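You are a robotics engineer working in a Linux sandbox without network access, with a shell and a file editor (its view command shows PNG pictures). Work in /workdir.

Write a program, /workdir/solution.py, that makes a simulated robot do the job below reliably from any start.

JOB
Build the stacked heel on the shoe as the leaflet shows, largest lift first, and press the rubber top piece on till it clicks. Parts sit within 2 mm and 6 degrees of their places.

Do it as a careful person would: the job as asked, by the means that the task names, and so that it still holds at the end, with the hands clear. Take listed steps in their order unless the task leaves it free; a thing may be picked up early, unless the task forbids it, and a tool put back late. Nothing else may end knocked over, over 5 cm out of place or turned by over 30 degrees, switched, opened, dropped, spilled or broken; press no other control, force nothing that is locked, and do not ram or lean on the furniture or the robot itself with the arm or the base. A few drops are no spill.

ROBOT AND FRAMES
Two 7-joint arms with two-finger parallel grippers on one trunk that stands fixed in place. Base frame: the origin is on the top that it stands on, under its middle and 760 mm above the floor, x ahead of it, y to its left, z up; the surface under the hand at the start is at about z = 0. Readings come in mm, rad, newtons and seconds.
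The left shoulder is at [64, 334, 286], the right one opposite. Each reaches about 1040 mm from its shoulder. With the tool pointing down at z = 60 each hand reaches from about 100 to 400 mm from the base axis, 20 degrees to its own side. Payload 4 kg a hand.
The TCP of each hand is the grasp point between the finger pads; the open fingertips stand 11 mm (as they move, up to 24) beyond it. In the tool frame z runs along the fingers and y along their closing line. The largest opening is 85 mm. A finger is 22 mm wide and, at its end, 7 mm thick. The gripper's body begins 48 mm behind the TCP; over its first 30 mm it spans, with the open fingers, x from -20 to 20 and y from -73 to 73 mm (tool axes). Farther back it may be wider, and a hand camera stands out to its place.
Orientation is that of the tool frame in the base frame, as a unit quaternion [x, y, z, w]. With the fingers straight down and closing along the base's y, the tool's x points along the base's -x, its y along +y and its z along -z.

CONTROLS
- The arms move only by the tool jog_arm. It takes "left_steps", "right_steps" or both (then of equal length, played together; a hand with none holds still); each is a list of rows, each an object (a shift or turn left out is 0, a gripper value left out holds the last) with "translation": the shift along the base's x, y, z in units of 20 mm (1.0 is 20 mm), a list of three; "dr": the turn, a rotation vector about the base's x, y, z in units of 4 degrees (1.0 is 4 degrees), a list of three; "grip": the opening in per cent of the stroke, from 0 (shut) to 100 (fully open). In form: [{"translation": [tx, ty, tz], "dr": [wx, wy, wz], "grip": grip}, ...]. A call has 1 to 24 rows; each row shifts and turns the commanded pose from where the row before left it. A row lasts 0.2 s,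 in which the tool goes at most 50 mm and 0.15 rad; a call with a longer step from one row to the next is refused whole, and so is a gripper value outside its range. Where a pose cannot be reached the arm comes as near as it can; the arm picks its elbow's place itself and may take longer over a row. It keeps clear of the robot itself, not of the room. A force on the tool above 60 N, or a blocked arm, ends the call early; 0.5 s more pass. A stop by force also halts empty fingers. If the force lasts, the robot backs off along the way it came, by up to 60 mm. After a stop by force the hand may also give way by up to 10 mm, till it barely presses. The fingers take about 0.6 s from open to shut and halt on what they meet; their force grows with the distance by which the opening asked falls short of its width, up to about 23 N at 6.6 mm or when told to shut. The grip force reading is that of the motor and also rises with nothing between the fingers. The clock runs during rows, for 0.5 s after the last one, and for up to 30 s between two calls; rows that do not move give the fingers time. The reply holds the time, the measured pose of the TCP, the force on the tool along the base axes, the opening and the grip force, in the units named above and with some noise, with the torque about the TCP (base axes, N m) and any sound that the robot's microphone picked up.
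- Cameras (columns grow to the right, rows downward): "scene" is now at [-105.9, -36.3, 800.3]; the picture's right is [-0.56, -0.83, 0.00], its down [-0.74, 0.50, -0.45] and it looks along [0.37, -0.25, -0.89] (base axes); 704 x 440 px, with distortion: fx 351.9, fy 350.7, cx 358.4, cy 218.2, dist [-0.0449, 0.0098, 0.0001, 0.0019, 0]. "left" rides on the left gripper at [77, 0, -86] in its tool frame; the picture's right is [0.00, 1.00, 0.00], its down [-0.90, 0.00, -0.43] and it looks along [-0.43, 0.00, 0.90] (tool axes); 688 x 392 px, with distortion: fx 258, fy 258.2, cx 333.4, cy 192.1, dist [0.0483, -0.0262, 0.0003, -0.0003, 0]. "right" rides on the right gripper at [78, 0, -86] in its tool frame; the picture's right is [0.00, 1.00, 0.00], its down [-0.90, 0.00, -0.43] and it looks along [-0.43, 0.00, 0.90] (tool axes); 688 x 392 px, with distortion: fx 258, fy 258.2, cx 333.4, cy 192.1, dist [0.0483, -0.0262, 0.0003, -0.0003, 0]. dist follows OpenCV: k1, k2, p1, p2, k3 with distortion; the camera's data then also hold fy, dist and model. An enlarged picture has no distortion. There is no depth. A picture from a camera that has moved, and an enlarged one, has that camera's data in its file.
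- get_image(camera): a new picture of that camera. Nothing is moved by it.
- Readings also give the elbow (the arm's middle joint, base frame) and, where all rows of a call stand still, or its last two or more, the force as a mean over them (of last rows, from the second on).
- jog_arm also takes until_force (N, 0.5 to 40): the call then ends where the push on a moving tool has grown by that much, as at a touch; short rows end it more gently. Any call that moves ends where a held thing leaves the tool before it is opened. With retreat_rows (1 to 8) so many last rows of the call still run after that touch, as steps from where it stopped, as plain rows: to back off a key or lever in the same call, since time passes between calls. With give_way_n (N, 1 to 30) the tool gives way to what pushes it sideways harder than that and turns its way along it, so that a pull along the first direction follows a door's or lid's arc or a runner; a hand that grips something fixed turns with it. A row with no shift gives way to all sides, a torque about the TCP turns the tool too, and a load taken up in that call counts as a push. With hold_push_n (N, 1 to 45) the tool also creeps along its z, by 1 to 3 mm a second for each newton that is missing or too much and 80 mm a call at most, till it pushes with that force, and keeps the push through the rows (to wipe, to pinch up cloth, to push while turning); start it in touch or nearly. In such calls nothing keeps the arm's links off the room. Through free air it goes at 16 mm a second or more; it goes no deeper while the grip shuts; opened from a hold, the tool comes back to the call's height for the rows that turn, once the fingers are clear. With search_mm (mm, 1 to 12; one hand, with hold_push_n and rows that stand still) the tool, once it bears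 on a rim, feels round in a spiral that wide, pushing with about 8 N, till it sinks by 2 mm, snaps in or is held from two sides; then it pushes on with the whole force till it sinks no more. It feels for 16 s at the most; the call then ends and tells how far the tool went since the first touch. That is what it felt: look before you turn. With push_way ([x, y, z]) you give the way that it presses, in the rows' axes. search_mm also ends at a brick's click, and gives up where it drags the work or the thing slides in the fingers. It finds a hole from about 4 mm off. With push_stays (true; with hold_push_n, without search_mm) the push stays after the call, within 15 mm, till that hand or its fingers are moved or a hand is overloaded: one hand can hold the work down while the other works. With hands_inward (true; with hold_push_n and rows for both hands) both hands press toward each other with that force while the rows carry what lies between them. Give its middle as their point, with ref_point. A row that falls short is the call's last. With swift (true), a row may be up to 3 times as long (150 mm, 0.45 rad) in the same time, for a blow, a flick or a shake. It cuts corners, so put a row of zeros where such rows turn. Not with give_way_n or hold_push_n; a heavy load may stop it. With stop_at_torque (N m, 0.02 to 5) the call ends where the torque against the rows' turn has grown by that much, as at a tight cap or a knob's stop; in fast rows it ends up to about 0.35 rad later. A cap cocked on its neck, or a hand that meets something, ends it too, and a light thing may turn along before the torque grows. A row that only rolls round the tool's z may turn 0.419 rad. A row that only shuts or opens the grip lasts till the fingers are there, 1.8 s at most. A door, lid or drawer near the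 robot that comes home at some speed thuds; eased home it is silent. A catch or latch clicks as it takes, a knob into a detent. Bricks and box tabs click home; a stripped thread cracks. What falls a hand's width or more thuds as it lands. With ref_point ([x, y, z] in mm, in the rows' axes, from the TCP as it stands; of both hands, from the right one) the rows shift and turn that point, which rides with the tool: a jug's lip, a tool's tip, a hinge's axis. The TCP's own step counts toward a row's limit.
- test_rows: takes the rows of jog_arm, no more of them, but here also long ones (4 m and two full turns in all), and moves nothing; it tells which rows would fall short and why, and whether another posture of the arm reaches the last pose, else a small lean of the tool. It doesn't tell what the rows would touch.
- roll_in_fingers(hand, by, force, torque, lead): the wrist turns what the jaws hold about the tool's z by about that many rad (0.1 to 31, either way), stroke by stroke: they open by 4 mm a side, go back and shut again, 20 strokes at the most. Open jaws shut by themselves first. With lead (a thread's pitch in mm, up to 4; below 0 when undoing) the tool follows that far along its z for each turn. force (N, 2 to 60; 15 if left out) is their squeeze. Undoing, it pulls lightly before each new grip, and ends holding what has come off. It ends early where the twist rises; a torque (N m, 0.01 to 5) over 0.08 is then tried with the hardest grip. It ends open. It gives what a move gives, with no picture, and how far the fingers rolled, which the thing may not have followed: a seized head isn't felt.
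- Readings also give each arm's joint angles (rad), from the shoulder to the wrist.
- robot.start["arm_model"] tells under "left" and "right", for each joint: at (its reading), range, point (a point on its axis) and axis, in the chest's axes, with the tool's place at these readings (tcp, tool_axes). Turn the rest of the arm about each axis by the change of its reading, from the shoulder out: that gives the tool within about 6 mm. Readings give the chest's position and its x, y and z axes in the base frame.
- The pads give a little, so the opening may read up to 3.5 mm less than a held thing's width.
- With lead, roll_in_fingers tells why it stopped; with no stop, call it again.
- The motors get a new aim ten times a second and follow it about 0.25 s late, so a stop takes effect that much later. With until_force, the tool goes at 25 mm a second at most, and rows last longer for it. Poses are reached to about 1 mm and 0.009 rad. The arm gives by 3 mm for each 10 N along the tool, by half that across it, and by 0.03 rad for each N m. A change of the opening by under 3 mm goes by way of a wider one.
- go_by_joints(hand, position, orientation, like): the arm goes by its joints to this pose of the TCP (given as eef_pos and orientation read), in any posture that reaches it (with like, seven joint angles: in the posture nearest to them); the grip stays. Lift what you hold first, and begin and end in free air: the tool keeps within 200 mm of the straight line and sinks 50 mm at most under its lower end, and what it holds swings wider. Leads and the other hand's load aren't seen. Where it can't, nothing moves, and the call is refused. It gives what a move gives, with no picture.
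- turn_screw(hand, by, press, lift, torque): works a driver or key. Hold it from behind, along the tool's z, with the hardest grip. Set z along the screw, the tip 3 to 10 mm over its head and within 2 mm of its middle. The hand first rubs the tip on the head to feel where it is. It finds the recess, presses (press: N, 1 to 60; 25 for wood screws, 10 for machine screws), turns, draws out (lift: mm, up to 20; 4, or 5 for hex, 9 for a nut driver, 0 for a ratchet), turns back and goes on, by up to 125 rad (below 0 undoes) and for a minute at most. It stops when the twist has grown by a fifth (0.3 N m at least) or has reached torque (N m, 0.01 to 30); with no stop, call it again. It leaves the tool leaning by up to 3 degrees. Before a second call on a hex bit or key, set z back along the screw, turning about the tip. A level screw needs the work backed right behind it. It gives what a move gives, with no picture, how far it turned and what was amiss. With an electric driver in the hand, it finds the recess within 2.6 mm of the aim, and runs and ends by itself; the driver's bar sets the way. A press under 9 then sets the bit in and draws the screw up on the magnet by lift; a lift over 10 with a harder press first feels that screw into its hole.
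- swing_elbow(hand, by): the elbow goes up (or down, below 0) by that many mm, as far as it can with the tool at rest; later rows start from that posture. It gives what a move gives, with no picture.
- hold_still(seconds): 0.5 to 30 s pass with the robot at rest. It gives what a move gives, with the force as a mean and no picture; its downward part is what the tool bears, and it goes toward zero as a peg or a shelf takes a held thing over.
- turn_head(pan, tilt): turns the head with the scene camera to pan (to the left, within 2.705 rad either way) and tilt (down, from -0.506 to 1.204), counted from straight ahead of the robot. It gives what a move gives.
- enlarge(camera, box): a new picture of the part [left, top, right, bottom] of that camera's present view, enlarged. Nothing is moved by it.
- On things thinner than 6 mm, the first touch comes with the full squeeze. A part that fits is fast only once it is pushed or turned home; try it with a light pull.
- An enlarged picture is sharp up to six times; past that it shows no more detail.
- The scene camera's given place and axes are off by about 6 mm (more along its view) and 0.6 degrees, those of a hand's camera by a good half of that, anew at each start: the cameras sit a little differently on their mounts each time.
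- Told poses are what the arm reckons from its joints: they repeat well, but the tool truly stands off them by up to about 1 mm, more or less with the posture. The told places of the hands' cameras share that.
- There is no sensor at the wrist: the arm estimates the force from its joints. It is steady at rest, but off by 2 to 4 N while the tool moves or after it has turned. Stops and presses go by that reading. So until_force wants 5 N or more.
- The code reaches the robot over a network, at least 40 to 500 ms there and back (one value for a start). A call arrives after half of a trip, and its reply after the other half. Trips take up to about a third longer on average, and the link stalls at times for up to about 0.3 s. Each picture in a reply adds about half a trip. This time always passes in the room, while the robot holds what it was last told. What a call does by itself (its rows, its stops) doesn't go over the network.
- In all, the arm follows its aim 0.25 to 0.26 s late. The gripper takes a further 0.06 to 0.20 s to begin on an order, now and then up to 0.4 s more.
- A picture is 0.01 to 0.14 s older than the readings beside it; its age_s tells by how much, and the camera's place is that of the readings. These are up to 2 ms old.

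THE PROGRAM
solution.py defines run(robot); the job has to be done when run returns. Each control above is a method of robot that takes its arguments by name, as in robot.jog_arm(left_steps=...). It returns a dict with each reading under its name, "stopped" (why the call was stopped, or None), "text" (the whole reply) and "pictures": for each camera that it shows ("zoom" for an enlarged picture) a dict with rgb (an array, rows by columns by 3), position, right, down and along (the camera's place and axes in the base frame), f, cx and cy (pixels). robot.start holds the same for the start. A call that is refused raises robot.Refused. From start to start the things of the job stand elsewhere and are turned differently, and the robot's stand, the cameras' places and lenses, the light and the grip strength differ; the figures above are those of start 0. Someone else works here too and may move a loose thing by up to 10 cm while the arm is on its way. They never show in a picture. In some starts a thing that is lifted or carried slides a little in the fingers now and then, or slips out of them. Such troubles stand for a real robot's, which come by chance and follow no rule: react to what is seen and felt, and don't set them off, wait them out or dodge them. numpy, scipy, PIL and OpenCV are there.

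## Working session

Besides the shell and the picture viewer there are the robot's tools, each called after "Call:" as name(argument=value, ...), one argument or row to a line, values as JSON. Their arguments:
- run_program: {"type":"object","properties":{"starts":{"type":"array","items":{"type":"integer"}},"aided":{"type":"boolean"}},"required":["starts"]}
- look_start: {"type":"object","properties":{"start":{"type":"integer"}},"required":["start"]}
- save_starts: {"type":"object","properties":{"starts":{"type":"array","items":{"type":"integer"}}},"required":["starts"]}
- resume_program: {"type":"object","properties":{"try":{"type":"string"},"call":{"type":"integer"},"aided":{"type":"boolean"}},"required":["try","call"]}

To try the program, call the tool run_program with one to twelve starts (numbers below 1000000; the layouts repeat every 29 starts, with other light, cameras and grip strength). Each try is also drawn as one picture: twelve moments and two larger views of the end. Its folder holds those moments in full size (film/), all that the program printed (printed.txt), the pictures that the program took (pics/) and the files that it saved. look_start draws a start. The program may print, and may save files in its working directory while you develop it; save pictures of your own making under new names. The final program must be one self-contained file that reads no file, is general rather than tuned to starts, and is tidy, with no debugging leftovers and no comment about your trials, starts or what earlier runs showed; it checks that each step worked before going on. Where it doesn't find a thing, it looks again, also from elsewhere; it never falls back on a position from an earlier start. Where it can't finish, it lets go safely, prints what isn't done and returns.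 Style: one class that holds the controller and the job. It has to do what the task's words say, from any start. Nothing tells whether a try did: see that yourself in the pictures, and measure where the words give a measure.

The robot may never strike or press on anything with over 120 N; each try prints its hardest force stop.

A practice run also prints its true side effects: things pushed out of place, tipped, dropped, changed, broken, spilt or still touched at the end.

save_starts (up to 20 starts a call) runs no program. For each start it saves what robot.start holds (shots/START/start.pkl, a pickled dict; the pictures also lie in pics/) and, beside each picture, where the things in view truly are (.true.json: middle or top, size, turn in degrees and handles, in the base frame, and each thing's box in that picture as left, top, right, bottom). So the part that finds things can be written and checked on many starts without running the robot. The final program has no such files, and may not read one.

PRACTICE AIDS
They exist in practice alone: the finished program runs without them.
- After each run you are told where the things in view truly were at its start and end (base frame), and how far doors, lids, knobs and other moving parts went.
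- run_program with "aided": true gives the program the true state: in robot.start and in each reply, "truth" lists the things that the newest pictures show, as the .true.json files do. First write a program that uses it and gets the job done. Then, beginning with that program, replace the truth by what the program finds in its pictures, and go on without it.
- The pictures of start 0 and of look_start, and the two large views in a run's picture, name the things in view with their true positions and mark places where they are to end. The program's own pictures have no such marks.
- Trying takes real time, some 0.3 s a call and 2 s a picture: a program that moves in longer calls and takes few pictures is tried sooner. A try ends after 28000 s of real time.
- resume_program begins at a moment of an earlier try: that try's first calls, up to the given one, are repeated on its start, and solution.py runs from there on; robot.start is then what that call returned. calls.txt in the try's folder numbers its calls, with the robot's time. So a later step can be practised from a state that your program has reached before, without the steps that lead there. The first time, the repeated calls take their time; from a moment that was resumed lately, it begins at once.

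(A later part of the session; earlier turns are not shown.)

```bash
cd /workdir && wc -l dev/main.py dev/wrap.py && cat dev/main.py
```

```text
  866 dev/main.py
   62 dev/wrap.py
  928 total
"""Builds a stacked heel: six lifts go onto the shoe's two pins, then the top piece is pressed on.

The right hand does the work and its camera does the measuring. Lengths are in mm. A pose is a
pair (place, axes). A part's frame lies on its top face between the two holes, with x toward its
straight edge; the heel's frame lies between the tips of the pins, with x toward the toe.
"""
from collections import namedtuple

import cv2
import numpy as np
from scipy.ndimage import gaussian_filter1d, maximum_filter
from scipy.optimize import least_squares
from scipy.spatial.transform import Rotation

Part = namedtuple("Part", "name colour width length thick")
Grasp = namedtuple("Grasp", "side lean")
View = namedtuple("View", "rgb place axes focal centre dist")

# The parts in the leaflet's order.
PARTS = (
    Part("large brown lift", "brown", 57.0, 57.5, 6.0),
    Part("large beige lift", "beige", 54.4, 55.5, 6.0),
    Part("large red lift", "red", 51.8, 53.5, 6.0),
    Part("small brown lift", "brown", 49.2, 51.5, 6.0),
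    Part("small beige lift", "beige", 46.6, 49.5, 6.0),
    Part("small red lift", "red", 44.0, 47.5, 6.0),
    Part("rubber top piece", "black", 41.4, 45.5, 7.0),
)
TOP_PIECE = PARTS[-1]
BREAST = 24.0        # from between the holes to a part's straight edge
PIN_GAP = 20.0
PIN_LENGTH = 41.0
SEAT_HEIGHT = 79.0   # first guess of the heel seat's height; the pins are measured
SHELF_HEIGHT = 26.0  # first guess of the height of a part's top face on its board

# The sole's edge: x, y of the left side, y of the right side, height over the heel seat.
SOLE = np.array([
    [-35.5, 3, -3, 0], [-33, 11, -11, 0], [-28.5, 18, -18, 0], [-19, 24.5, -24.5, 0],
    [-9, 27.5, -27.5, 0], [1, 29, -28.5, 0], [21, 29.5, -29, 0], [40, 28.5, -30.5, 3],
    [60, 26.5, -32, 13], [80, 27.5, -34.5, 24], [100, 32, -37, 35], [119, 37, -37.5, 41],
    [139, 38, -36, 42], [159, 36, -30.5, 41], [178, 29.5, -20.5, 38], [188, 22.5, -13, 37],
])

UP = np.array([0.0, 0.0, 1.0])
POINT_DOWN = np.diag([-1.0, 1.0, -1.0])
STROKE = 85.0
PAD_HALF = 11.0
VIEW_LEAN = 25.0       # degrees of lean at which the hand's camera looks straight down
TRAVEL_HEIGHT = 215.0  # of the TCP, with the hand empty
LEFT_REST = (420.0, 280.0, 400.0)
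LOOKOUTS = ((310, -400, 330), (430, -560, 330), (240, -640, 330), (270, -230, 330))


class Trouble(Exception):
    """The job cannot go on."""


class Retry(Exception):
    """The present try at a part has failed; another may work."""


# ---------------------------------------------------------------- geometry

def turn(vector):
    return Rotation.from_rotvec(vector).as_matrix()


def turn_between(start, end):
    return Rotation.from_matrix(end @ start.T).as_rotvec()


def yaw_of(axes):
    return np.arctan2(axes[1, 0], axes[0, 0])


def slant_of(axes):
    return np.degrees(np.arccos(min(axes[2, 2], 1.0)))


def compose(outer, inner):
    return outer[0] + outer[1] @ inner[0], outer[1] @ inner[1]


def invert(pose):
    return -pose[1].T @ pose[0], pose[1].T


def shifted(pose, by):
    return pose[0] + by, pose[1]


def at_height(pose, height):
    return shifted(pose, (height - pose[0][2]) * UP)


def tool_axes(side, lean):
    """The tool pointing down, its wrist leaning toward the heading `side`, camera uppermost."""
    return turn(np.radians(side) * UP) @ turn([0, np.radians(lean), 0]) @ POINT_DOWN


def fingertip(opening):
    """How far the fingertips stand beyond the TCP; they swing on links 57 mm long."""
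    return np.sqrt(57.15 ** 2 - (opening / 2 - 5) ** 2) - 32.1


def lift_3d(flat):
    return np.stack([flat.real, flat.imag, np.zeros(flat.shape)], -1)


def outline(width, length, step):
    """Points and outward normals, as complex numbers, round a part."""
    radius = width / 2
    middle = BREAST - length + radius
    arc = np.exp(1j * np.linspace(0.5 * np.pi, 1.5 * np.pi, int(np.pi * radius / step)))
    side = np.arange(middle + step, BREAST - 1.5, step)
    front = np.arange(1.5 - radius, radius - 1.5, step)
    points = np.r_[middle + radius * arc, side + 1j * radius, side - 1j * radius, BREAST + 1j * front]
    return points, np.r_[arc, 0 * side + 1j, 0 * side - 1j, 0 * front + 1]


def finger_outline(opening):
    """Points, outward normals and tangents of the fingertips as their camera sees them."""
    tip, bend = fingertip(opening), 4.0
    flat = PAD_HALF - bend
    rows = []
    for sign in (1, -1):
        y = sign * opening / 2
        rows += [[-PAD_HALF, y, z, -1, 0, 0, 0, 0, 1] for z in np.arange(tip - 25, tip - bend)]
        rows += [[x, y, tip, 0, 0, 1, 1, 0, 0] for x in np.linspace(-flat, flat, 16)]
        rows += [[flat + 0.82 * bend, y + sign * d, tip - 0.43 * bend, 0.82, 0, 0.57, 0, 1, 0]
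                 for d in np.linspace(1, 5.5, 16)]
    return np.hsplit(np.array(rows), 3)


def hand_points(opening):
    """Points on the hull of the fingers, hand, camera and wrist, in the tool frame."""
    tip, gap = fingertip(opening), opening / 2
    slices = [(tip, 11, gap, gap + 7), (tip - 12, 11, gap, gap + 12), (tip - 25, 11, gap, gap + 16),
              (tip - 42, 16, gap - 5, gap + 24), (-48, 20, 0, gap + 31), (-78, 32, 0, gap + 31),
              (-100, 38, 0, 55)] + [(z, 40, 0, 40) for z in range(-125, -360, -25)]
    points = [[x, sign * y, z] for z, half, inner, outer in slices for x in (-half, 0, half)
              for y in np.linspace(inner, outer, 4) for sign in (1, -1)]
    points += [[x, y, z] for x in (58, 104) for y in (-24, 0, 24) for z in (-78, -120)]
    return np.array(points, float)


def gap_to_boxes(points, boxes):
    """Least distance from the points to boxes (pose, low corner, high corner); below 0 inside."""
    gaps = []
    for (place, axes), low, high in boxes:
        local = (points - place) @ axes
        out = np.maximum(low - local, local - high)
        gaps.append((np.linalg.norm(np.maximum(out, 0), axis=1) + np.minimum(out.max(1), 0)).min())
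    return min(gaps)


# ---------------------------------------------------------------- pictures

def project(view, points):
    local = (np.asarray(points, float) - view.place) @ view.axes
    x, y = local[..., 0] / local[..., 2], local[..., 1] / local[..., 2]
    k1, k2, p1, p2, k3 = view.dist
    r = np.minimum(x * x + y * y, 3.0)
    gain = 1 + r * (k1 + r * (k2 + r * k3))
    return np.stack([x * gain + 2 * p1 * x * y + p2 * (r + 2 * x * x),
                     y * gain + 2 * p2 * x * y + p1 * (r + 2 * y * y)], -1) * view.focal + view.centre


def in_picture(view, pixels):
    return (pixels > 1).all(-1) & (pixels < np.array(view.rgb.shape[1::-1]) - 2).all(-1)


def sample(image, pixels):
    pixels = pixels.astype(np.float32)
    return cv2.remap(image, pixels[..., 0], pixels[..., 1], cv2.INTER_LINEAR,
                     borderMode=cv2.BORDER_REPLICATE)


def cells(image, flat):
    """The image's values at places given as column + 1j * row."""
    return image[np.clip(np.rint(flat.imag).astype(int), 0, image.shape[0] - 1),
                 np.clip(np.rint(flat.real).astype(int), 0, image.shape[1] - 1)]


def plan_view(view, centre, half, step):
    """The picture as a map of a level plane: colours, edge directions and the first cell's place.

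    An edge is a complex number with twice the angle of its normal, near 1 in size if distinct.
    """
    xs, ys = (np.arange(-h, h + step / 2, step) for h in half)
    grid = lift_3d(xs[None] + 1j * ys[:, None]) + centre
    pixels = project(view, grid)
    image = sample(view.rgb, pixels)
    soft = cv2.GaussianBlur(np.sqrt(image + 10), (0, 0), 0.9)
    edges = ((cv2.Scharr(soft, -1, 1, 0) + 1j * cv2.Scharr(soft, -1, 0, 1)) ** 2).sum(2) / 32 ** 2
    return image, edges / (np.abs(edges) + 0.17 ** 2) * in_picture(view, pixels), grid[0, 0]


def ring_score(edges, radius):
    """For each cell, how much of a circle round it is traced by edges."""
    span = np.arange(-int(radius) - 3, int(radius) + 4)
    flat = span[None] + 1j * span[:, None]
    weight = np.exp(-0.5 * ((np.abs(flat) - radius) / 0.7) ** 2)
    kernel = (weight * np.exp(2j * np.angle(flat)) / weight.sum()).astype(np.complex64)
    return (cv2.filter2D(edges.real.copy(), -1, kernel.real.copy())
            + cv2.filter2D(edges.imag.copy(), -1, kernel.imag.copy()))


def peaks(score, least, most):
    rows, columns = np.nonzero((score == maximum_filter(score, 9)) & (score > least))
    order = np.argsort(-score[rows, columns])[:most]
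    return columns[order] + 1j * rows[order]


def nudges(reach):
    span = np.arange(-reach, reach + 1)
    return (span[None] + 1j * span[:, None]).ravel()


def name_colour(rgb, white):
    red, green, blue = (rgb + 1) / white
    if red > 1.62 * green:
        return "red"
    if red < 1.14 * blue:
        return "black" if green < 0.5 and red > 0.8 * green else None
    return "brown" if red / green > green / blue else "beige"


def find_shapes(view, centre, half, white, step=1.0):
    """Things shaped like a part, best first, as (score, colour, width, pose)."""
    image, edges, corner = plan_view(view, centre, half, step)
    widths = np.arange(35, 64, 2 * step)
    rings = np.dstack([ring_score(edges, width / 2 / step) for width in widths])
    spins = np.exp(1j * np.radians(np.arange(0, 360, 3)))[:, None]
    found = []
    for peak in peaks(rings.max(2), 0.28, int(12 + half[0] * half[1] / 2000)):
        nearest = cells(rings, peak).argmax()
        for width in widths[max(nearest - 1, 0):nearest + 2]:
            length = np.polyval([1 / 1.3, 13.65], width)
            points, normals = outline(width, length, 2.5)
            middle = BREAST - length + width / 2
            centres = peak + nudges(2)
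            traced = cells(edges, (points - middle) / step * spins + centres[:, None, None])
            score = (traced * np.conj(normals * spins) ** 2).real.mean(2)
            i, j = np.unravel_index(score.argmax(), score.shape)
            origin = centres[i] - middle / step * spins[j, 0]
            face = cells(image, np.outer([0.6, 0.7, 0.8], points).ravel() / step * spins[j] + origin)
            rgb = np.median(face, 0)
            merit = score[i, j] - np.abs(face - rgb).mean() / rgb.mean()
            if merit > 0.45 and name_colour(rgb, white):
                pose = corner + lift_3d(origin * step), turn(np.angle(spins[j, 0]) * UP)
                found.append((merit, name_colour(rgb, white), width, pose))
    found.sort(key=lambda shape: -shape[0])
    return [shape for i, shape in enumerate(found)
            if all(np.linalg.norm(shape[3][0] - other[3][0]) > 20 for other in found[:i])]


def find_heel(view, centre, half, white):
    """The heel's rough pose from the outline of the sole, or None."""
    image, edges, corner = plan_view(view, [*centre[:2], SEAT_HEIGHT], half, 1.5)
    rim = np.r_[SOLE[::-1, 0] + 1j * SOLE[::-1, 1], SOLE[:, 0] + 1j * SOLE[:, 2]]
    along = np.arange(0, len(rim) - 1, 0.4)
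    points = np.interp(along, np.arange(len(rim)), rim)
    rise = np.interp(along, np.arange(len(rim)), np.r_[SOLE[::-1, 3], SOLE[:, 3]])
    eye = complex(*(view.place - corner)[:2]) / 1.5
    swell = (view.place[2] - SEAT_HEIGHT) / (view.place[2] - SEAT_HEIGHT - rise)
    spins = np.exp(1j * np.radians(np.arange(0, 360, 1.5)))[:, None]
    tan = image[..., 0] / white[0] > 1.25 * image[..., 2] / white[2]
    best, heel = 0.55, None
    for peak in peaks(ring_score(edges, 27 / 1.5) * tan, 0.15, 30):
        origins = (peak + nudges(2))[:, None, None] + 8.5 / 1.5 * spins
        seen = eye + (origins + points / 1.5 * spins - eye) * swell
        tangents = np.gradient(seen, axis=2)
        score = -(cells(edges, seen) * np.conj(tangents / np.abs(tangents)) ** 2).real.mean(2)
        score *= cells(tan, (seen + seen[..., ::-1]) / 2).mean(2) > 0.6
        i, j = np.unravel_index(score.argmax(), score.shape)
        if score[i, j] > best:
            best = score[i, j]
            heel = corner + lift_3d(origins[i, j, 0] * 1.5) + PIN_LENGTH * UP, turn(np.angle(spins[j, 0]) * UP)
    return heel


def find_pins(view, heel, reach):
    """The heel's exact pose from the pins' tips (cones with a flat end), or None."""
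    step, tips = 0.1, []
    for sign in (-1, 1):
        guess = heel[0] + sign * PIN_GAP / 2 * heel[1][:, 0]
        image, edges, corner = plan_view(view, guess, [reach + 3] * 2, step)
        shoulder = plan_view(view, guess - 1.2 * UP, [reach + 3] * 2, step)[1]
        score = (ring_score(edges, 1.02 / step) + ring_score(shoulder, 2.05 / step)) / 2
        tips.append([(cells(score, peak), corner + lift_3d(peak * step)) for peak in peaks(score, 0.25, 5)])
    best, found = 0.8, None
    for rear_score, rear in tips[0]:
        for front_score, front in tips[1]:
            line = front - rear
            place = view.place + ((rear + front) / 2 - view.place) * PIN_GAP / np.linalg.norm(line)
            axes = turn(np.arctan2(line[1], line[0]) * UP)
            twist = np.degrees(np.linalg.norm(turn_between(heel[1], axes)))
            if rear_score + front_score > best and abs(place[2] - heel[0][2]) < reach and twist < reach:
                best, found = rear_score + front_score, (place, axes)
    return found


def fit_outline(view, model, spread, reaches, weigh):
    """Moves a model's outline onto the picture's edges; gives its values and the share that fits.

    model(values) gives points, outward normals and tangents; spread is how far each value may be
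    from 0; weigh(inside, outside) tells from the colours beside an edge whether it can be the one.
    """
    image = cv2.GaussianBlur(view.rgb, (0, 0), 1.0)
    spread = np.array(spread, float)
    values, random, step, beside = np.zeros(len(spread)), np.random.default_rng(0), 0.05, 14
    prior = np.diag((0.15 / spread) ** 2)
    for reach in reaches:
        points, normals, tangents = model(values)
        pixels = project(view, points)
        across = (project(view, points + 0.1 * tangents) - pixels) @ [[0, -1], [1, 0]]
        across *= np.sign(((project(view, points + 0.1 * normals) - pixels) * across).sum(1))[:, None]
        scale = view.focal[0] / ((points - view.place) @ view.axes[:, 2])
        across *= (scale / (np.linalg.norm(across, axis=1) + 1e-9))[:, None]
        slope = np.stack([((project(view, model(values + 1e-4 * unit)[0]) - pixels) * across).sum(1)
                          for unit in np.eye(len(values))], 1) / (1e-4 * scale[:, None] ** 2)

        count = int(reach / step)
        offsets = np.arange(-count - beside, count + beside + 1) * step
        colours = sample(image, pixels[:, None] + across[:, None] * offsets[:, None])
        change = np.linalg.norm(gaussian_filter1d(np.sqrt(colours + 10), 2.5, axis=1, order=1), axis=2)
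        change, offsets = change[:, beside:-beside] / (step * scale[:, None]), offsets[beside:-beside]
        merit = change ** 2 / (change ** 2 + 0.2 ** 2) * in_picture(view, pixels)[:, None]
        merit *= weigh(colours[:, :-2 * beside], colours[:, 2 * beside:])
< truncated lines 335-562 >
...""
        if abs(pose[0][2] - SHELF_HEIGHT) > 4:
            return part.thick - 1
        return part.thick + (1 if part == TOP_PIECE else 4)

    def seat_of(self, part):
        return shifted(self.heel, (self.stack + part.thick - PIN_LENGTH) * UP)

    def plan_grasps(self, part, pose, goal):
        """Grasps that reach the part and its goal with room to spare, best first, with postures."""
        options = []
        for grasp in (Grasp(side, lean) for side in (0, -90, 90, 180) for lean in range(15, 60, 5)):
            held = self.grasp_pose(part, grasp, self.grasp_depth(part, pose))
            take, put = compose(pose, held), compose(goal, held)
            spans = [np.linalg.norm(self.wrist_from_shoulder(p)) for p in (take, put)]
            if min(spans) < 250 or max(spans) > 720:
                continue
            hull = hand_points(self.grip_width(part, grasp) + 16)
            room = min(gap_to_boxes(hull @ take[1].T + take[0], self.obstacles(part) + self.heel_boxes()),
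                       gap_to_boxes(hull[hull[:, 2] < -15] @ put[1].T + put[0], self.obstacles(part)))
            if room > 2:
                cost = abs(grasp.lean - 25) / 20 + 1.2 * (grasp.side % 180 > 0) + max(12 - room, 0) / 4
                options.append((cost + max(265 - min(spans), 0) / 20, grasp, take, put))
        plans = []
        for cost, grasp, take, put in sorted(options, key=lambda option: option[0]):
            if len(plans) >= 5:
                break
            swing, joints = self.posture_for([at_height(take, TRAVEL_HEIGHT), take, at_height(take, 170),
                                              at_height(put, 170), put])
            if swing < 1.5:
                plans.append((cost + swing, grasp, take, put, joints))
        return [plan[1:] for plan in sorted(plans, key=lambda plan: plan[0])]

    def in_reach(self, *poses):
        rows = self.rows_through((self.aim,) + poses, 1000, 1.5)
        return "every row is in reach" in self.robot.test_rows(right_steps=rows)["text"]

    # ------------------------------------------------------------ looking

    def view_of(self, picture):
        axes = Rotation.from_matrix(np.array([picture[key] for key in ("right", "down", "along")]).T)
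        told = np.array(picture["position"], float), axes.as_matrix()
        self.mounts.append(compose(invert(self.tool()), told))
        return View(np.asarray(picture["rgb"], np.float32), *compose(told, self.mount_error),
                    np.array([picture["f"], picture.get("fy", picture["f"])]),
                    np.array([picture["cx"], picture["cy"]]), picture.get("dist", np.zeros(5)))

    def mount(self):
        """The camera's pose in the tool frame."""
        places, axes = zip(*self.mounts)
        told = np.mean(places, 0), Rotation.from_matrix(np.array(axes)).mean().as_matrix()
        return compose(told, self.mount_error)

    def look(self):
        return self.view_of(self.robot.get_image(camera="right")["pictures"]["right"])

    def look_at(self, point, half):
        """An enlarged picture of what lies within `half` of a point."""
        place, axes = compose(self.tool(), self.mount())
        around = point + half * np.array([[1, 0, 0], [-1, 0, 0], [0, 1, 0], [0, -1, 0]])
        pixels = project(self.lens._replace(place=place, axes=axes), around)
        size = np.array(self.lens.rgb.shape[1::-1])
        reach = np.clip(np.ptp(pixels, axis=0) / 2, 33, size / 2)
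        middle = np.clip(pixels.mean(0), reach, size - reach)
        box = np.r_[np.ceil(middle - reach), np.floor(middle + reach)].tolist()
        return self.view_of(self.robot.enlarge(camera="right", box=box)["pictures"]["zoom"])

    def go_to_lookout(self, place):
        self.swing_to((np.array(place, float), tool_axes(0, VIEW_LEAN)))

    def calibrate_camera(self):
        """Finds how the camera really sits from where it sees the open fingertips."""
        points, normals, tangents = finger_outline(self.state["right_width"])
        view = self.look_at(self.tool()[0], 58)._replace(place=np.zeros(3), axes=np.eye(3))
        mount = self.mount()

        def error_at(values):
            return values[:3], turn(np.radians(values[3]) * UP)

        def model(values):
            place, axes = compose(mount, error_at(values))
            return (points - place) @ axes, normals @ axes, tangents @ axes

        def darker(inside, outside):
            return np.clip(3 * (1 - inside.sum(2) / (outside.sum(2) + 1)), 0, 1)

        values, share = fit_outline(view, model, (5, 5, 5, 0.5), (12, 5, 1), darker)
        if share > 0.8:
            self.mount_error = error_at(values)
        return share > 0.8

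    def identify(self, view, centre, half):
        """Notes the pose of each loose part that an enlarged picture shows near a point."""
        found = {}
        for _, colour, width, rough in find_shapes(view, centre, (half, half), self.white, 0.5):
            for part in self.loose_parts():
                place = view.place + (rough[0] - view.place) * part.width / width
                if part.colour != colour or not -25 < place[2] < 60 or part in found:
                    continue
                pose, share = fit_part(view, part, (place, rough[1]), (8, 8, 15, 0.02, 0.02, 4), 3)
                if share > 0.6 and -8 < pose[0][2] < 42:
                    found[part] = pose
        self.places.update(found)
        return found

    def loose_parts(self):
        return [part for part, below in zip(PARTS, np.cumsum([0] + [p.thick for p in PARTS]))
                if below >= self.stack]

    def survey(self, wanted):
        """Looks over the table, from one place after another, till all that is wanted is found."""
        calibrated = self.heel is not None
        for lookout in LOOKOUTS:
            try:
                self.go_to_lookout(lookout)
            except Retry:
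                continue
            calibrated = calibrated or self.calibrate_camera()
            view = self.look()
            centre, half = np.array([*view.place[:2], SHELF_HEIGHT]), (290, 540)
            if self.white is None:
                self.white = np.median(view.rgb[:view.rgb.shape[0] // 2].reshape(-1, 3), 0)
            if self.heel is None:
                self.heel = find_heel(view, centre, half, self.white)
            for _, colour, _, (place, _) in find_shapes(view, centre, half, self.white)[:12]:
                known = any(np.linalg.norm((pose[0] - place)[:2]) < 25 for pose in self.places.values())
                if not known and any(part.colour == colour and part not in self.places for part in wanted):
                    self.identify(self.look_at(place, 55), place, 55)
            if calibrated and self.heel is not None and all(part in self.places for part in wanted):
                return
        if self.heel is None or not calibrated:
            raise Trouble("the shoe was not found" if calibrated else "the camera could not be checked")

    def over_heel(self, height):
        """A pose from which the camera looks down on the heel, with the TCP that far over the pins."""
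        return compose(self.heel, (np.array([35.0, 0, height]), tool_axes(0, VIEW_LEAN)))

    def measure_heel(self):
        self.swing_to(self.over_heel(100))
        for aside in (0, 25, -25):
            self.travel(shifted(self.over_heel(45), aside * self.heel[1][:, 1]))
            heel = find_pins(self.look_at(self.heel[0], 24), self.heel, 9)
            if heel is not None:
                self.heel = heel
                return
        raise Trouble("the pins were not found")

    def measure_hold(self, part, held):
        """The tool's pose in the frame of the part that it holds, measured anew."""
        view = self.look_at(compose(self.tool(), invert(held))[0], 42)
        tool = compose((view.place, view.axes), invert(self.mount()))
        width = self.state["right_width"]

        def by_the_pads(points):
            local = (points - tool[0]) @ tool[1]
            return (np.abs(local[:, 1]) > width / 2 - 2) & (np.abs(local[:, 0]) < 16) & (part == TOP_PIECE)

        closing = np.abs(held[1][:, 1])
        spread = np.r_[5 - 4 * closing, 0.3 + 6 * closing + UP]
        pose, share = fit_part(view, part, compose(tool, invert(held)), spread, 8, by_the_pads)
        if share < 0.6:
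            raise Retry("it is not seen in the fingers")
        return compose(invert(pose), tool)

    # ------------------------------------------------------------ the steps of the job

    def approach(self, part):
        """Brings the open fingers over the part, in a posture that also reaches the heel."""
        for grasp, take, put, joints in self.plan_grasps(part, self.places[part], self.seat_of(part)):
            try:
                self.swing_to(at_height(take, TRAVEL_HEIGHT), joints)
            except Retry:
                continue
            if self.in_reach(take, at_height(take, 170), at_height(put, 170), put):
                return grasp
        raise Retry("no grasp reaches it")

    def look_again(self, part, half):
        """Measures a loose part again; tells how far it is from where it was."""
        before = self.places.pop(part)
        if part not in self.identify(self.look_at(before[0], half), before[0], half):
            raise Retry("it is no longer where it was")
        now = self.places[part]
        return np.linalg.norm((now[0] - before[0])[:2]) + 60 * np.linalg.norm(turn_between(before[1], now[1]))

    def pick(self, part):
        """Takes the part up; gives the grasp and the tool's pose in the part's frame."""
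        if part not in self.places:
            self.survey([part])
        if part not in self.places:
            raise Retry("it is not to be seen")
        grasp = self.approach(part)
        width = self.grip_width(part, grasp)
        if self.look_again(part, 55) > 15:
            raise Retry("it has been moved")
        held = self.grasp_pose(part, grasp, self.grasp_depth(part, self.places[part]))
        self.grip(width + 16)
        self.travel(shifted(compose(self.places[part], held), 25 * UP))
        if self.look_again(part, 45) > 6:
            raise Retry("it has been moved")
        take = compose(self.places[part], held)
        if not self.move(shifted(take, 15 * UP), take, step=5, until_force=8):
            del self.places[part]
            raise Retry("the fingers met something beside it")
        self.grip(0)
        del self.places[part]
        if not self.holds(width):
            raise Retry("the fingers did not close on it")
        self.travel(shifted(take, 20 * UP), step=10)
        return grasp, held

    def carry(self, part, grasp, held):
        """Brings the part's holes just over the pins; gives the tool's pose in the part's frame."""
        def above_pins(gap):
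            return compose(shifted(self.heel, (part.thick + gap) * UP), held)

        aside = self.heel[1] @ turn(np.radians(grasp.side) * UP) @ [45 if grasp.side % 180 else 58, 0, 0]
        beside = shifted(above_pins(18), aside)
        height = beside[0][2] + 10
        self.travel(at_height(self.aim, height), at_height(beside, height), beside, step=25)
        if not self.holds(self.grip_width(part, grasp)):
            raise Retry("it slipped out of the fingers")
        self.heel = find_pins(self.look_at(self.heel[0], 18), self.heel, 3) or self.heel
        self.travel(above_pins(12), step=20)
        for _ in range(4):
            before, held = held, self.measure_hold(part, held)
            self.travel(above_pins(3), step=6)
            if not self.holds(self.grip_width(part, grasp)):
                raise Retry("it slipped out of the fingers")
            if np.linalg.norm(invert(before)[0] - invert(held)[0]) < 0.6:
                return held
        raise Retry("it does not lie still in the fingers")

    def thread(self, part, held):
        """Lowers the part along the pins till it or the fingertips are just over the stack."""
        tip = held[0] + held[1] @ [-PAD_HALF, 0, fingertip(self.state["right_width"])]
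        overhang = max(-tip[2] - part.thick, 0)
        low = compose(shifted(self.seat_of(part), (overhang + 0.7) * UP), held)
        entered = compose(shifted(self.heel, (part.thick - 3.5) * UP), held)
        if not self.move(at_height(entered, max(entered[0][2], low[0][2])), step=1.0, until_force=6):
            return False
        if low[0][2] < entered[0][2]:
            self.move(low, step=4, until_force=10)
        return True

    def check_seat(self, part):
        """The part's pose on the heel against its place: (mm aside, mm too high, degrees), or None."""
        seat = self.seat_of(part)
        pose, share = fit_part(self.look_at(seat[0], 42), part, seat, (2, 2, 8, 2, 2, 3), 5)
        if share < 0.55:
            return None
        miss = pose[0] - seat[0]
        return np.linalg.norm(miss[:2]), miss[2], np.degrees(np.linalg.norm(turn_between(seat[1], pose[1])))

    def set_on(self, part):
        grasp, held = self.pick(part)
        held = self.carry(part, grasp, held)
        if not self.thread(part, held) and part != TOP_PIECE:
            raise Trouble("it does not go onto the pins")
        self.grip(self.grip_width(part, grasp) + 14)
        self.travel(at_height(self.aim, self.heel[0][2] + 45), step=20)
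        self.grip(STROKE)
        miss = self.check_seat(part)
        if miss is None:
            raise Trouble("it is not seen on the heel")

    def press_top_piece(self):
        axes = self.heel[1] @ tool_axes(0, 25)
        top = self.seat_of(TOP_PIECE)[0]
        touch = top - axes @ [-PAD_HALF, 0, fingertip(0)], axes
        self.grip(0)
        self.travel(shifted(touch, 25 * UP), shifted(touch, 8 * UP))
        self.move(shifted(touch, -12 * UP), step=1.0, until_force=40)
        self.travel(self.over_heel(45))
        self.grip(STROKE)
        self.check_seat(TOP_PIECE)

    def build(self):
        self.park_left_hand()
        self.survey(PARTS)
        self.measure_heel()
        for part in PARTS:
            for _ in range(4):
                try:
                    self.set_on(part)
                    break
                except Retry as reason:
                    print(f"{part.name}: {reason}")
                    if self.state["right_grip_force"] > 5 and self.state["right_width"] > 30:
                        raise Trouble(reason)
                    self.rise()
                    self.grip(STROKE)
            else:
                raise Trouble(f"the {part.name} could not be set on")
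            if part == TOP_PIECE:
                self.press_top_piece()
            self.stack += part.thick
        self.rise()

    def run(self):
        try:
            self.build()
            print("The heel is built.")
        except (Trouble, Retry, self.robot.Refused) as reason:
            print(f"Not done: {', '.join(part.name for part in self.loose_parts())} ({reason}).")


def run(robot):
    HeelBuilder(robot).run()
```

```bash
cd /workdir && cat dev/wrap.py && ls runs && ls dev
```

```text
# ---- development wrapper
import pickle, time, traceback
_LOG=[];_V=[];_CUR={}
def _f(x):
    if isinstance(x,View): return 'view%d'%next((i for i,v in enumerate(_V) if v['id']==id(x.rgb)),-1)
    if isinstance(x,Part): return x.name
    if isinstance(x,Grasp): return str(tuple(x))
    if isinstance(x,tuple) and len(x)==2 and getattr(x[1],'shape',0)==(3,3):
        return '<%s %s>'%(np.round(x[0],1).tolist(),np.round(Rotation.from_matrix(x[1]).as_euler('xyz',degrees=True),1).tolist())
    if isinstance(x,(tuple,list)): return '('+', '.join(map(_f,x[:12]))+')'
    if isinstance(x,dict): return '{'+', '.join(_f(k)+': '+_f(v) for k,v in x.items())+'}'
    if isinstance(x,np.ndarray): return str(np.round(x.astype(float),2).tolist())
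    if isinstance(x,(float,np.floating)): return '%.2f'%x
    if callable(x): return 'fn'
    return str(x)
def _wrap(fn,name,skip=0,args=True):
    def g(*a,**k):
        try: r=fn(*a,**k)
        except Exception as e:
            _LOG.append('%s raised %r'%(name,e)); raise
        _LOG.append('%s%s -> %s'%(name,_f(a[skip:]) if args else '',_f([p[0] for p in r]) if name=='plan_grasps' else _f(r))); return r
    return g
for _n in ('fit_part','find_pins','find_heel','find_shapes'): globals()[_n]=_wrap(globals()[_n],_n)
for _n in ('calibrate_camera','plan_grasps','approach','look_again','measure_hold','thread','check_seat','set_on','in_reach','press_top_piece','push','pick','put_down','turn_over','settle','rescue'):
    if hasattr(HeelBuilder,_n): setattr(HeelBuilder,_n,_wrap(getattr(HeelBuilder,_n),_n,1))
_vo=HeelBuilder.view_of
_KEEP=[]
def _view_of(s,p,*a,**k):
    v=_vo(s,p,*a,**k);_KEEP.append(v.rgb);_V.append(dict(id=id(v.rgb),v=(v.rgb.astype(np.uint8),)+tuple(v[1:]),tool=s.tool(),width=s.state['right_width'],truth=_CUR.get('truth'),white=getattr(s,'white',None),heel=getattr(s,'heel',None)));return v
HeelBuilder.view_of=_view_of
class _Robot:
    def __init__(s,r): s.r=r;s.start=r.start;s.Refused=r.Refused;s.n=0;s.T={}
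    def __getattr__(s,name):
        def g(**k):
            s.n+=1
            try: r=getattr(s.r,name)(**k)
            except Exception as e:
                _LOG.append('  #%d %s REFUSED %s'%(s.n,name,e)); raise
            t='  #%d %s %s'%(s.n,name,{a:b for a,b in k.items() if a in('until_force','hold_push_n')} or '')
            if 'time_s' in r:
                t+=' t=%s p=%s F=%s w=%s/%s q=%s'%(r['time_s'],r['right_eef_pos'],r['right_contact_force'],r['right_width'],r['right_grip_force'],np.round(r['right_joint angles'],1).tolist())
                t+=' '.join(' | '+l for l in r['text'].split('\n') if not l.startswith(('left','right_e','right_o','right_c','right_f','right_w','right_g','right_j','right_m','right j','chest','head','time')))
            if name=='test_rows': t+=r['text']
            if r.get('stopped'): t+=' STOPPED '+str(r['stopped'])
            if r.get('pictures'): t+=' view%d'%len(_V)
            if r.get('truth'):
                _CUR['truth']=r['truth']
                for th in r['truth']:
                    if 'heel' in th['name'] or 'rubber' in th['name']:
                        v=(th['centre'],th['yaw'],th['tilt'])
                        if s.T.get(th['name'],v)!=v: t+='\n      TRUE %s %s'%(th['name'],v)
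                        s.T[th['name']]=v
            _LOG.append(t);return r
        return g
def run(robot):
    t=time.time();b=HeelBuilder(_Robot(robot))
    try: b.run()
    except Exception: print(traceback.format_exc()[-600:])
    _LOG.append('mount_error %s real %.0f cpu %.0f'%(_f(b.mount_error),time.time()-t,time.process_time()))
    open('log.txt','w').write('\n'.join(_LOG)+'\n');pickle.dump(_V,open('views.pkl','wb'))
003_start0
004_start0
005_start0
005_start15
005_start2
005_start25
005_start5
005_start7
006_start0
007_start0
e1.py
e2.py
e3.py
e4.py
lib.py
m1.png
m2.png
m3.png
main.py
mont.py
show.py
t1.py
t2.py
t3.py
t4.py
t5.py
t6.py
t7.py
t8.py
vis.py
wrap.py
```

```bash
cd /workdir && sed -n 330,566p dev/main.py
```

```text
        merit *= weigh(colours[:, :-2 * beside], colours[:, 2 * beside:])

        each = np.arange(len(points))
        drawn = random.integers(len(points), size=(800, len(values) + 1))
        a, b = slope[drawn], offsets[merit.argmax(1)][drawn]
        trials = np.linalg.solve(a.transpose(0, 2, 1) @ a + prior,
                                 (np.einsum("nij,ni->nj", a, b) - prior @ values)[..., None])[..., 0]
        trials[0] = 0
        hits = np.clip(np.rint(trials @ slope.T / step).astype(int) + count, 0, 2 * count)
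        move = trials[merit[each, hits].sum(1).argmax()]
        for _ in range(6):
            hit = (change * (np.abs(offsets - (slope @ move)[:, None]) < 0.5)).argmax(1)
            miss = offsets[hit] - slope @ move
            weighted = slope.T * merit[each, hit] * np.maximum(1 - (miss / 0.5) ** 2, 0) ** 2
            move = np.linalg.solve(weighted @ slope + prior, weighted @ offsets[hit] - prior @ values)
        values = values + move
    return values, np.mean((np.abs(miss) < 0.35) & (merit[each, hit] > 0.15))


def fit_part(view, part, guess, spread, reach, hidden=None):
    """A part's exact pose near a guess, and the share of its outline that fits.

    spread is in the part's axes: three shifts in mm and three turns in degrees.
    """
    points, normals = (lift_3d(flat) for flat in outline(part.width, part.length, 1.0))
    face = sample(view.rgb, project(view, 0.6 * points @ guess[1].T + guess[0])[None])[0]
    colour = np.log(np.median(face, 0) + 12)
    if hidden is not None:
        shown = ~hidden(points @ guess[1].T + guess[0])
        points, normals = points[shown], normals[shown]
    eye = (view.place - guess[0]) @ guess[1]
    points[((eye - points) * normals).sum(1) > 0, 2] = -part.thick

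    def pose_at(values):
        return compose(guess, (values[:3], turn(np.radians(values[3:]))))

    def model(values):
        place, axes = pose_at(values)
        return points @ axes.T + place, normals @ axes.T, np.cross(UP, normals) @ axes.T

    def same_colour(inside, _outside):
        off = np.log(inside + 12) - colour
        shade = off.mean(2)
        return np.exp(-0.5 * ((shade / 0.5) ** 2 + ((off - shade[..., None]) ** 2).sum(2) / 0.13 ** 2))

    values, share = fit_outline(view, model, spread, (reach, reach / 2, 1.0), same_colour)
    return pose_at(values), share


# ---------------------------------------------------------------- the robot and its job

class HeelBuilder:
    def __init__(self, robot):
        self.robot = robot
        self.state = robot.start
        self.aim = self.tool()       # the pose that the arm was last told
        self.mounts = []             # the camera's told pose in the tool frame, once a picture
        self.mount_error = np.zeros(3), np.eye(3)
        self.lens = self.view_of(robot.start["pictures"]["right"])
        self.white = None            # the table's colour
        self.heel = None
        self.places = {}             # the pose at which each loose part was last seen
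        self.stack = 0.0             # the height of what is on the pins

        model = robot.start["arm_model"]["right"]
        chest = np.array(robot.start["chest position"]), np.array(robot.start["chest axes"]).T
        self.joint_zero, self.joint_range = np.array(model["at"]), np.array(model["range"])
        self.joint_points = np.array(model["point"]) @ chest[1].T + chest[0]
        self.joint_axes = np.array(model["axis"]) @ chest[1].T
        self.tool_zero = compose(chest, (np.array(model["tcp"]), np.array(model["tool_axes"]).T))

    # ------------------------------------------------------------ moving

    def tool(self, hand="right"):
        return (np.array(self.state[hand + "_eef_pos"], float),
                Rotation.from_quat(self.state[hand + "_orientation"]).as_matrix())

    @staticmethod
    def rows_through(poses, step, swing=0.12):
        rows = []
        for start, end in zip(poses, poses[1:]):
            shift, twist = end[0] - start[0], turn_between(start[1], end[1])
            count = int(max(np.linalg.norm(shift) / step, np.linalg.norm(twist) / swing)) + 1
            rows += [{"translation": (shift / count / 20).tolist(),
                      "dr": (np.degrees(twist) / count / 4).tolist()}] * count
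        return rows

    def move(self, *poses, step=35.0, **limits):
        """Goes straight through the poses; tells whether the hand came to the last one."""
        rows = self.rows_through((self.aim,) + poses, step)
        for first in range(0, len(rows), 24):
            self.state = self.robot.jog_arm(right_steps=rows[first:first + 24], **limits)
            if self.state["stopped"]:
                break
        return self.arrived(poses[-1])

    def arrived(self, goal):
        """The arm rests a little off its aim, so a reading only nudges what is known of the aim."""
        place, axes = self.tool()
        miss, twist = place - goal[0], turn_between(goal[1], axes)
        off = max(np.linalg.norm(miss), 120 * np.linalg.norm(twist))
        trust = 1.0 if self.state["stopped"] or off > 2.5 else 0.25
        self.aim = goal[0] + trust * miss, turn(trust * twist) @ goal[1]
        return not self.state["stopped"] and off < 5

    def travel(self, *poses, step=35.0):
        if not self.move(*poses, step=step):
            raise Retry(f"the hand fell short ({self.state['stopped'] or 'out of reach'})")

    def rise(self, height=TRAVEL_HEIGHT):
        if self.aim[0][2] < height - 1:
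            self.move(at_height(self.aim, height))

    def swing_to(self, pose, joints=None):
        """Takes the empty hand, well above the work, to a pose in a chosen posture."""
        if joints is None:
            joints = self.posture_for([pose])[1]
        if joints is None:
            raise Retry("a pose is out of reach")
        self.rise()
        try:
            self.state = self.robot.go_by_joints(
                hand="right", position=pose[0].tolist(), like=joints.tolist(),
                orientation=Rotation.from_matrix(pose[1]).as_quat().tolist())
        except self.robot.Refused as refusal:
            raise Retry(f"no way to a pose ({refusal})")
        if not self.arrived(pose):
            raise Retry(f"the hand fell short ({self.state['stopped']})")

    def grip(self, opening):
        percent = float(np.clip(100 * opening / STROKE, 0, 100))
        self.state = self.robot.jog_arm(right_steps=[{"grip": percent}])

    def holds(self, width):
        return abs(self.state["right_width"] - width) < 3.5 and self.state["right_grip_force"] > 5

    def park_left_hand(self):
        start = self.tool("left")
        rows = self.rows_through([start, shifted(start, [-15, 0, 25]), (np.array(LEFT_REST), start[1])], 40)
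        self.state = self.robot.jog_arm(left_steps=rows[:24])

    # ------------------------------------------------------------ planning

    def arm_at(self, joints):
        """The tool's pose at these joint angles, and each joint's point and axis."""
        link, points, axes = (np.zeros(3), np.eye(3)), [], []
        turns = turn(self.joint_axes * (joints - self.joint_zero)[:, None])
        for point, axis, bend in zip(self.joint_points, self.joint_axes, turns):
            points.append(link[0] + link[1] @ point)
            axes.append(link[1] @ axis)
            link = compose(link, (point - bend @ point, bend))
        return compose(link, self.tool_zero), np.array(points), np.array(axes)

    def wrist_from_shoulder(self, pose):
        wrist = (self.joint_points[5] - self.tool_zero[0]) @ self.tool_zero[1]
        return pose[0] + pose[1] @ wrist - self.joint_points[1]

    def solve_arm(self, pose, seed):
        """Joint angles near the seed, clear of their ends and with the elbow high, or None."""
        upright = np.array([0, 0, 3.0, 0, 0, 0, 0])

        def miss(joints):
            place, axes = self.arm_at(joints)[0]
            return np.r_[place - pose[0], 300 * turn_between(pose[1], axes), upright @ joints]

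        def slope(joints):
            (place, _), points, axes = self.arm_at(joints)
            return np.vstack([np.cross(axes, place - points).T, 300 * axes.T, upright])

        margin = np.array([0.1, 0.1, 0.1, 0.04, 0.1, 0.06, 0.12])
        low, high = self.joint_range[:, 0] + margin, self.joint_range[:, 1] - margin
        fit = least_squares(miss, np.clip(seed, low + 0.01, high - 0.01), slope, (low, high), max_nfev=40)
        return fit.x if np.linalg.norm(fit.fun[:6]) < 1.5 else None

    def posture_for(self, poses):
        """The least swing of the elbow that takes the arm through the poses, and its first posture.

        The wrist's roll ends just where the camera faces the shoulder, so both its sides are tried.
        """
        wrist = self.wrist_from_shoulder(poses[0])
        heading = np.arctan2(wrist[1], wrist[0])
        roll = (yaw_of(poses[0][1]) - heading) % (2 * np.pi)
        best = np.inf, None
        for seed_roll in (roll, roll - 2 * np.pi):
            if abs(seed_roll) > 4.4:
                continue
            chain = [np.array([heading, 0.6, 0, 1.9, 0, 1.1, seed_roll])]
            for pose in poses:
                chain.append(self.solve_arm(pose, chain[-1]))
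                if chain[-1] is None:
                    break
            else:
                swing = max(abs(joints[2]) for joints in chain)
                swing += 0.03 * abs(chain[1][6] - self.state["right_joint angles"][6])
                if swing < best[0]:
                    best = swing, chain[1]
        return best

    def obstacles(self, but=None):
        """Boxes round the shoe's front, the arm's own foot and the loose parts."""
        boxes = [(self.heel, [rear[0], min(rear[2], front[2]) - 3, -200],
                  [front[0], max(rear[1], front[1]) + 3, front[3] - PIN_LENGTH])
                 for rear, front in zip(SOLE[6:], SOLE[7:])]
        boxes += [((self.joint_points[0], turn(angle * UP)), [-46, -20, -200], [46, 20, 200])
                  for angle in np.radians([0, 45, 90, 135])]
        boxes += [(pose, [BREAST - part.length, -part.width / 2, -30], [BREAST, part.width / 2, 0])
                  for part, pose in self.places.items() if part != but]
        return boxes

    def heel_boxes(self):
        return [(self.heel, [-39, -34, -200], [30, 34, self.stack - PIN_LENGTH]),
                (self.heel, [-13, -3, -200], [13, 3, 0])]

    @staticmethod
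    def grip_width(part, grasp):
        return part.length if grasp.side % 180 else part.width

    def grasp_pose(self, part, grasp, depth):
        """The tool in the part's frame, the pads' lowest corner that deep under the top face."""
        axes, lean = tool_axes(*grasp), np.radians(grasp.lean)
        middle = np.array([BREAST - part.length / 2 if grasp.side % 180 else 8.0, 0, -depth])
        above = depth - part.thick / 2
        ahead = (min(above / np.tan(lean), 2 * PAD_HALF) - above * np.tan(lean)) / 2
        corner = middle + turn(np.radians(grasp.side) * UP) @ [ahead, 0, 0]
        return corner - axes @ [-PAD_HALF, 0, fingertip(self.grip_width(part, grasp))], axes

    @staticmethod
    def grasp_depth(part, pose):
        """Parts on their posts leave room for the fingertips under them; others do not."""
        if abs(pose[0][2] - SHELF_HEIGHT) > 4:
            return part.thick - 1
        return part.thick + (1 if part == TOP_PIECE else 4)

    def seat_of(self, part):
        return shifted(self.heel, (self.stack + part.thick - PIN_LENGTH) * UP)

    def plan_grasps(self, part, pose, goal):
```

Call:
run_program(
  starts=[0],
  aided=true,
)

```text
start 0: the program ran to its end; ended at 255 s after 131 calls; force stops 0; side effects: heel lift5 is still touched; picture: runs/008_start0/film.png
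truly, at the start (base frame, mm): large brown heel lift middle [146.0, -118.0, 23.0], turned -102.0 degrees; large beige heel lift middle [140.0, -604.0, 23.0], turned -115.0 degrees; large red heel lift middle [166.0, -30.0, 23.0], turned -102.0 degrees; small brown heel lift middle [217.0, -442.0, 23.0], turned -115.0 degrees; small beige heel lift middle [131.0, -206.0, 23.0], turned -102.0 degrees; small red heel lift middle [181.0, -524.0, 23.0], turned -115.0 degrees; rubber top piece middle [326.0, -499.0, 24.0], turned -87.0 degrees; leaflet middle [423.0, -57.0, 133.0], turned -98.0 degrees; lift board middle [179.0, -523.0, 10.0], turned -115.0 degrees; lift board middle [149.0, -118.0, 10.0], turned -102.0 degrees
truly, at the end (base frame, mm): large brown heel lift middle [220.0, -330.0, 81.0], turned -90.0 degrees; large beige heel lift middle [221.0, -330.0, 87.0], turned -90.0 degrees; large red heel lift middle [222.0, -330.0, 93.0], turned -90.0 degrees; small brown heel lift middle [223.0, -330.0, 99.0], turned -90.0 degrees; small beige heel lift middle [224.0, -330.0, 127.0], turned -90.0 degrees; small red heel lift middle [181.0, -524.0, 23.0], turned -115.0 degrees; rubber top piece middle [326.0, -499.0, 24.0], turned -87.0 degrees; top piece block middle [325.0, -499.0, 10.0], turned -87.0 degrees; lift board middle [179.0, -523.0, 10.0], turned -115.0 degrees; lift board middle [149.0, -118.0, 10.0], turned -102.0 degrees; leaflet middle [423.0, -57.0, 133.0], turned -98.0 degrees; felt pad middle [315.0, 385.0, 24.0], turned -90.0 degrees; thumb nut middle [280.0, 300.0, 8.0], turned -90.0 degrees; tension spring middle [245.0, 385.0, 33.0], turned -90.0 degrees; tension disc middle [315.0, 455.0, 24.0], turned -90.0 degrees; peg board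 middle [280.0, 420.0, 14.0], turned -90.0 degrees
large brown lift: it has been moved
small beige lift: it does not lie still in the fingers
Not done: small beige lift, small red lift, rubber top piece (it does not lie still in the fingers).
```

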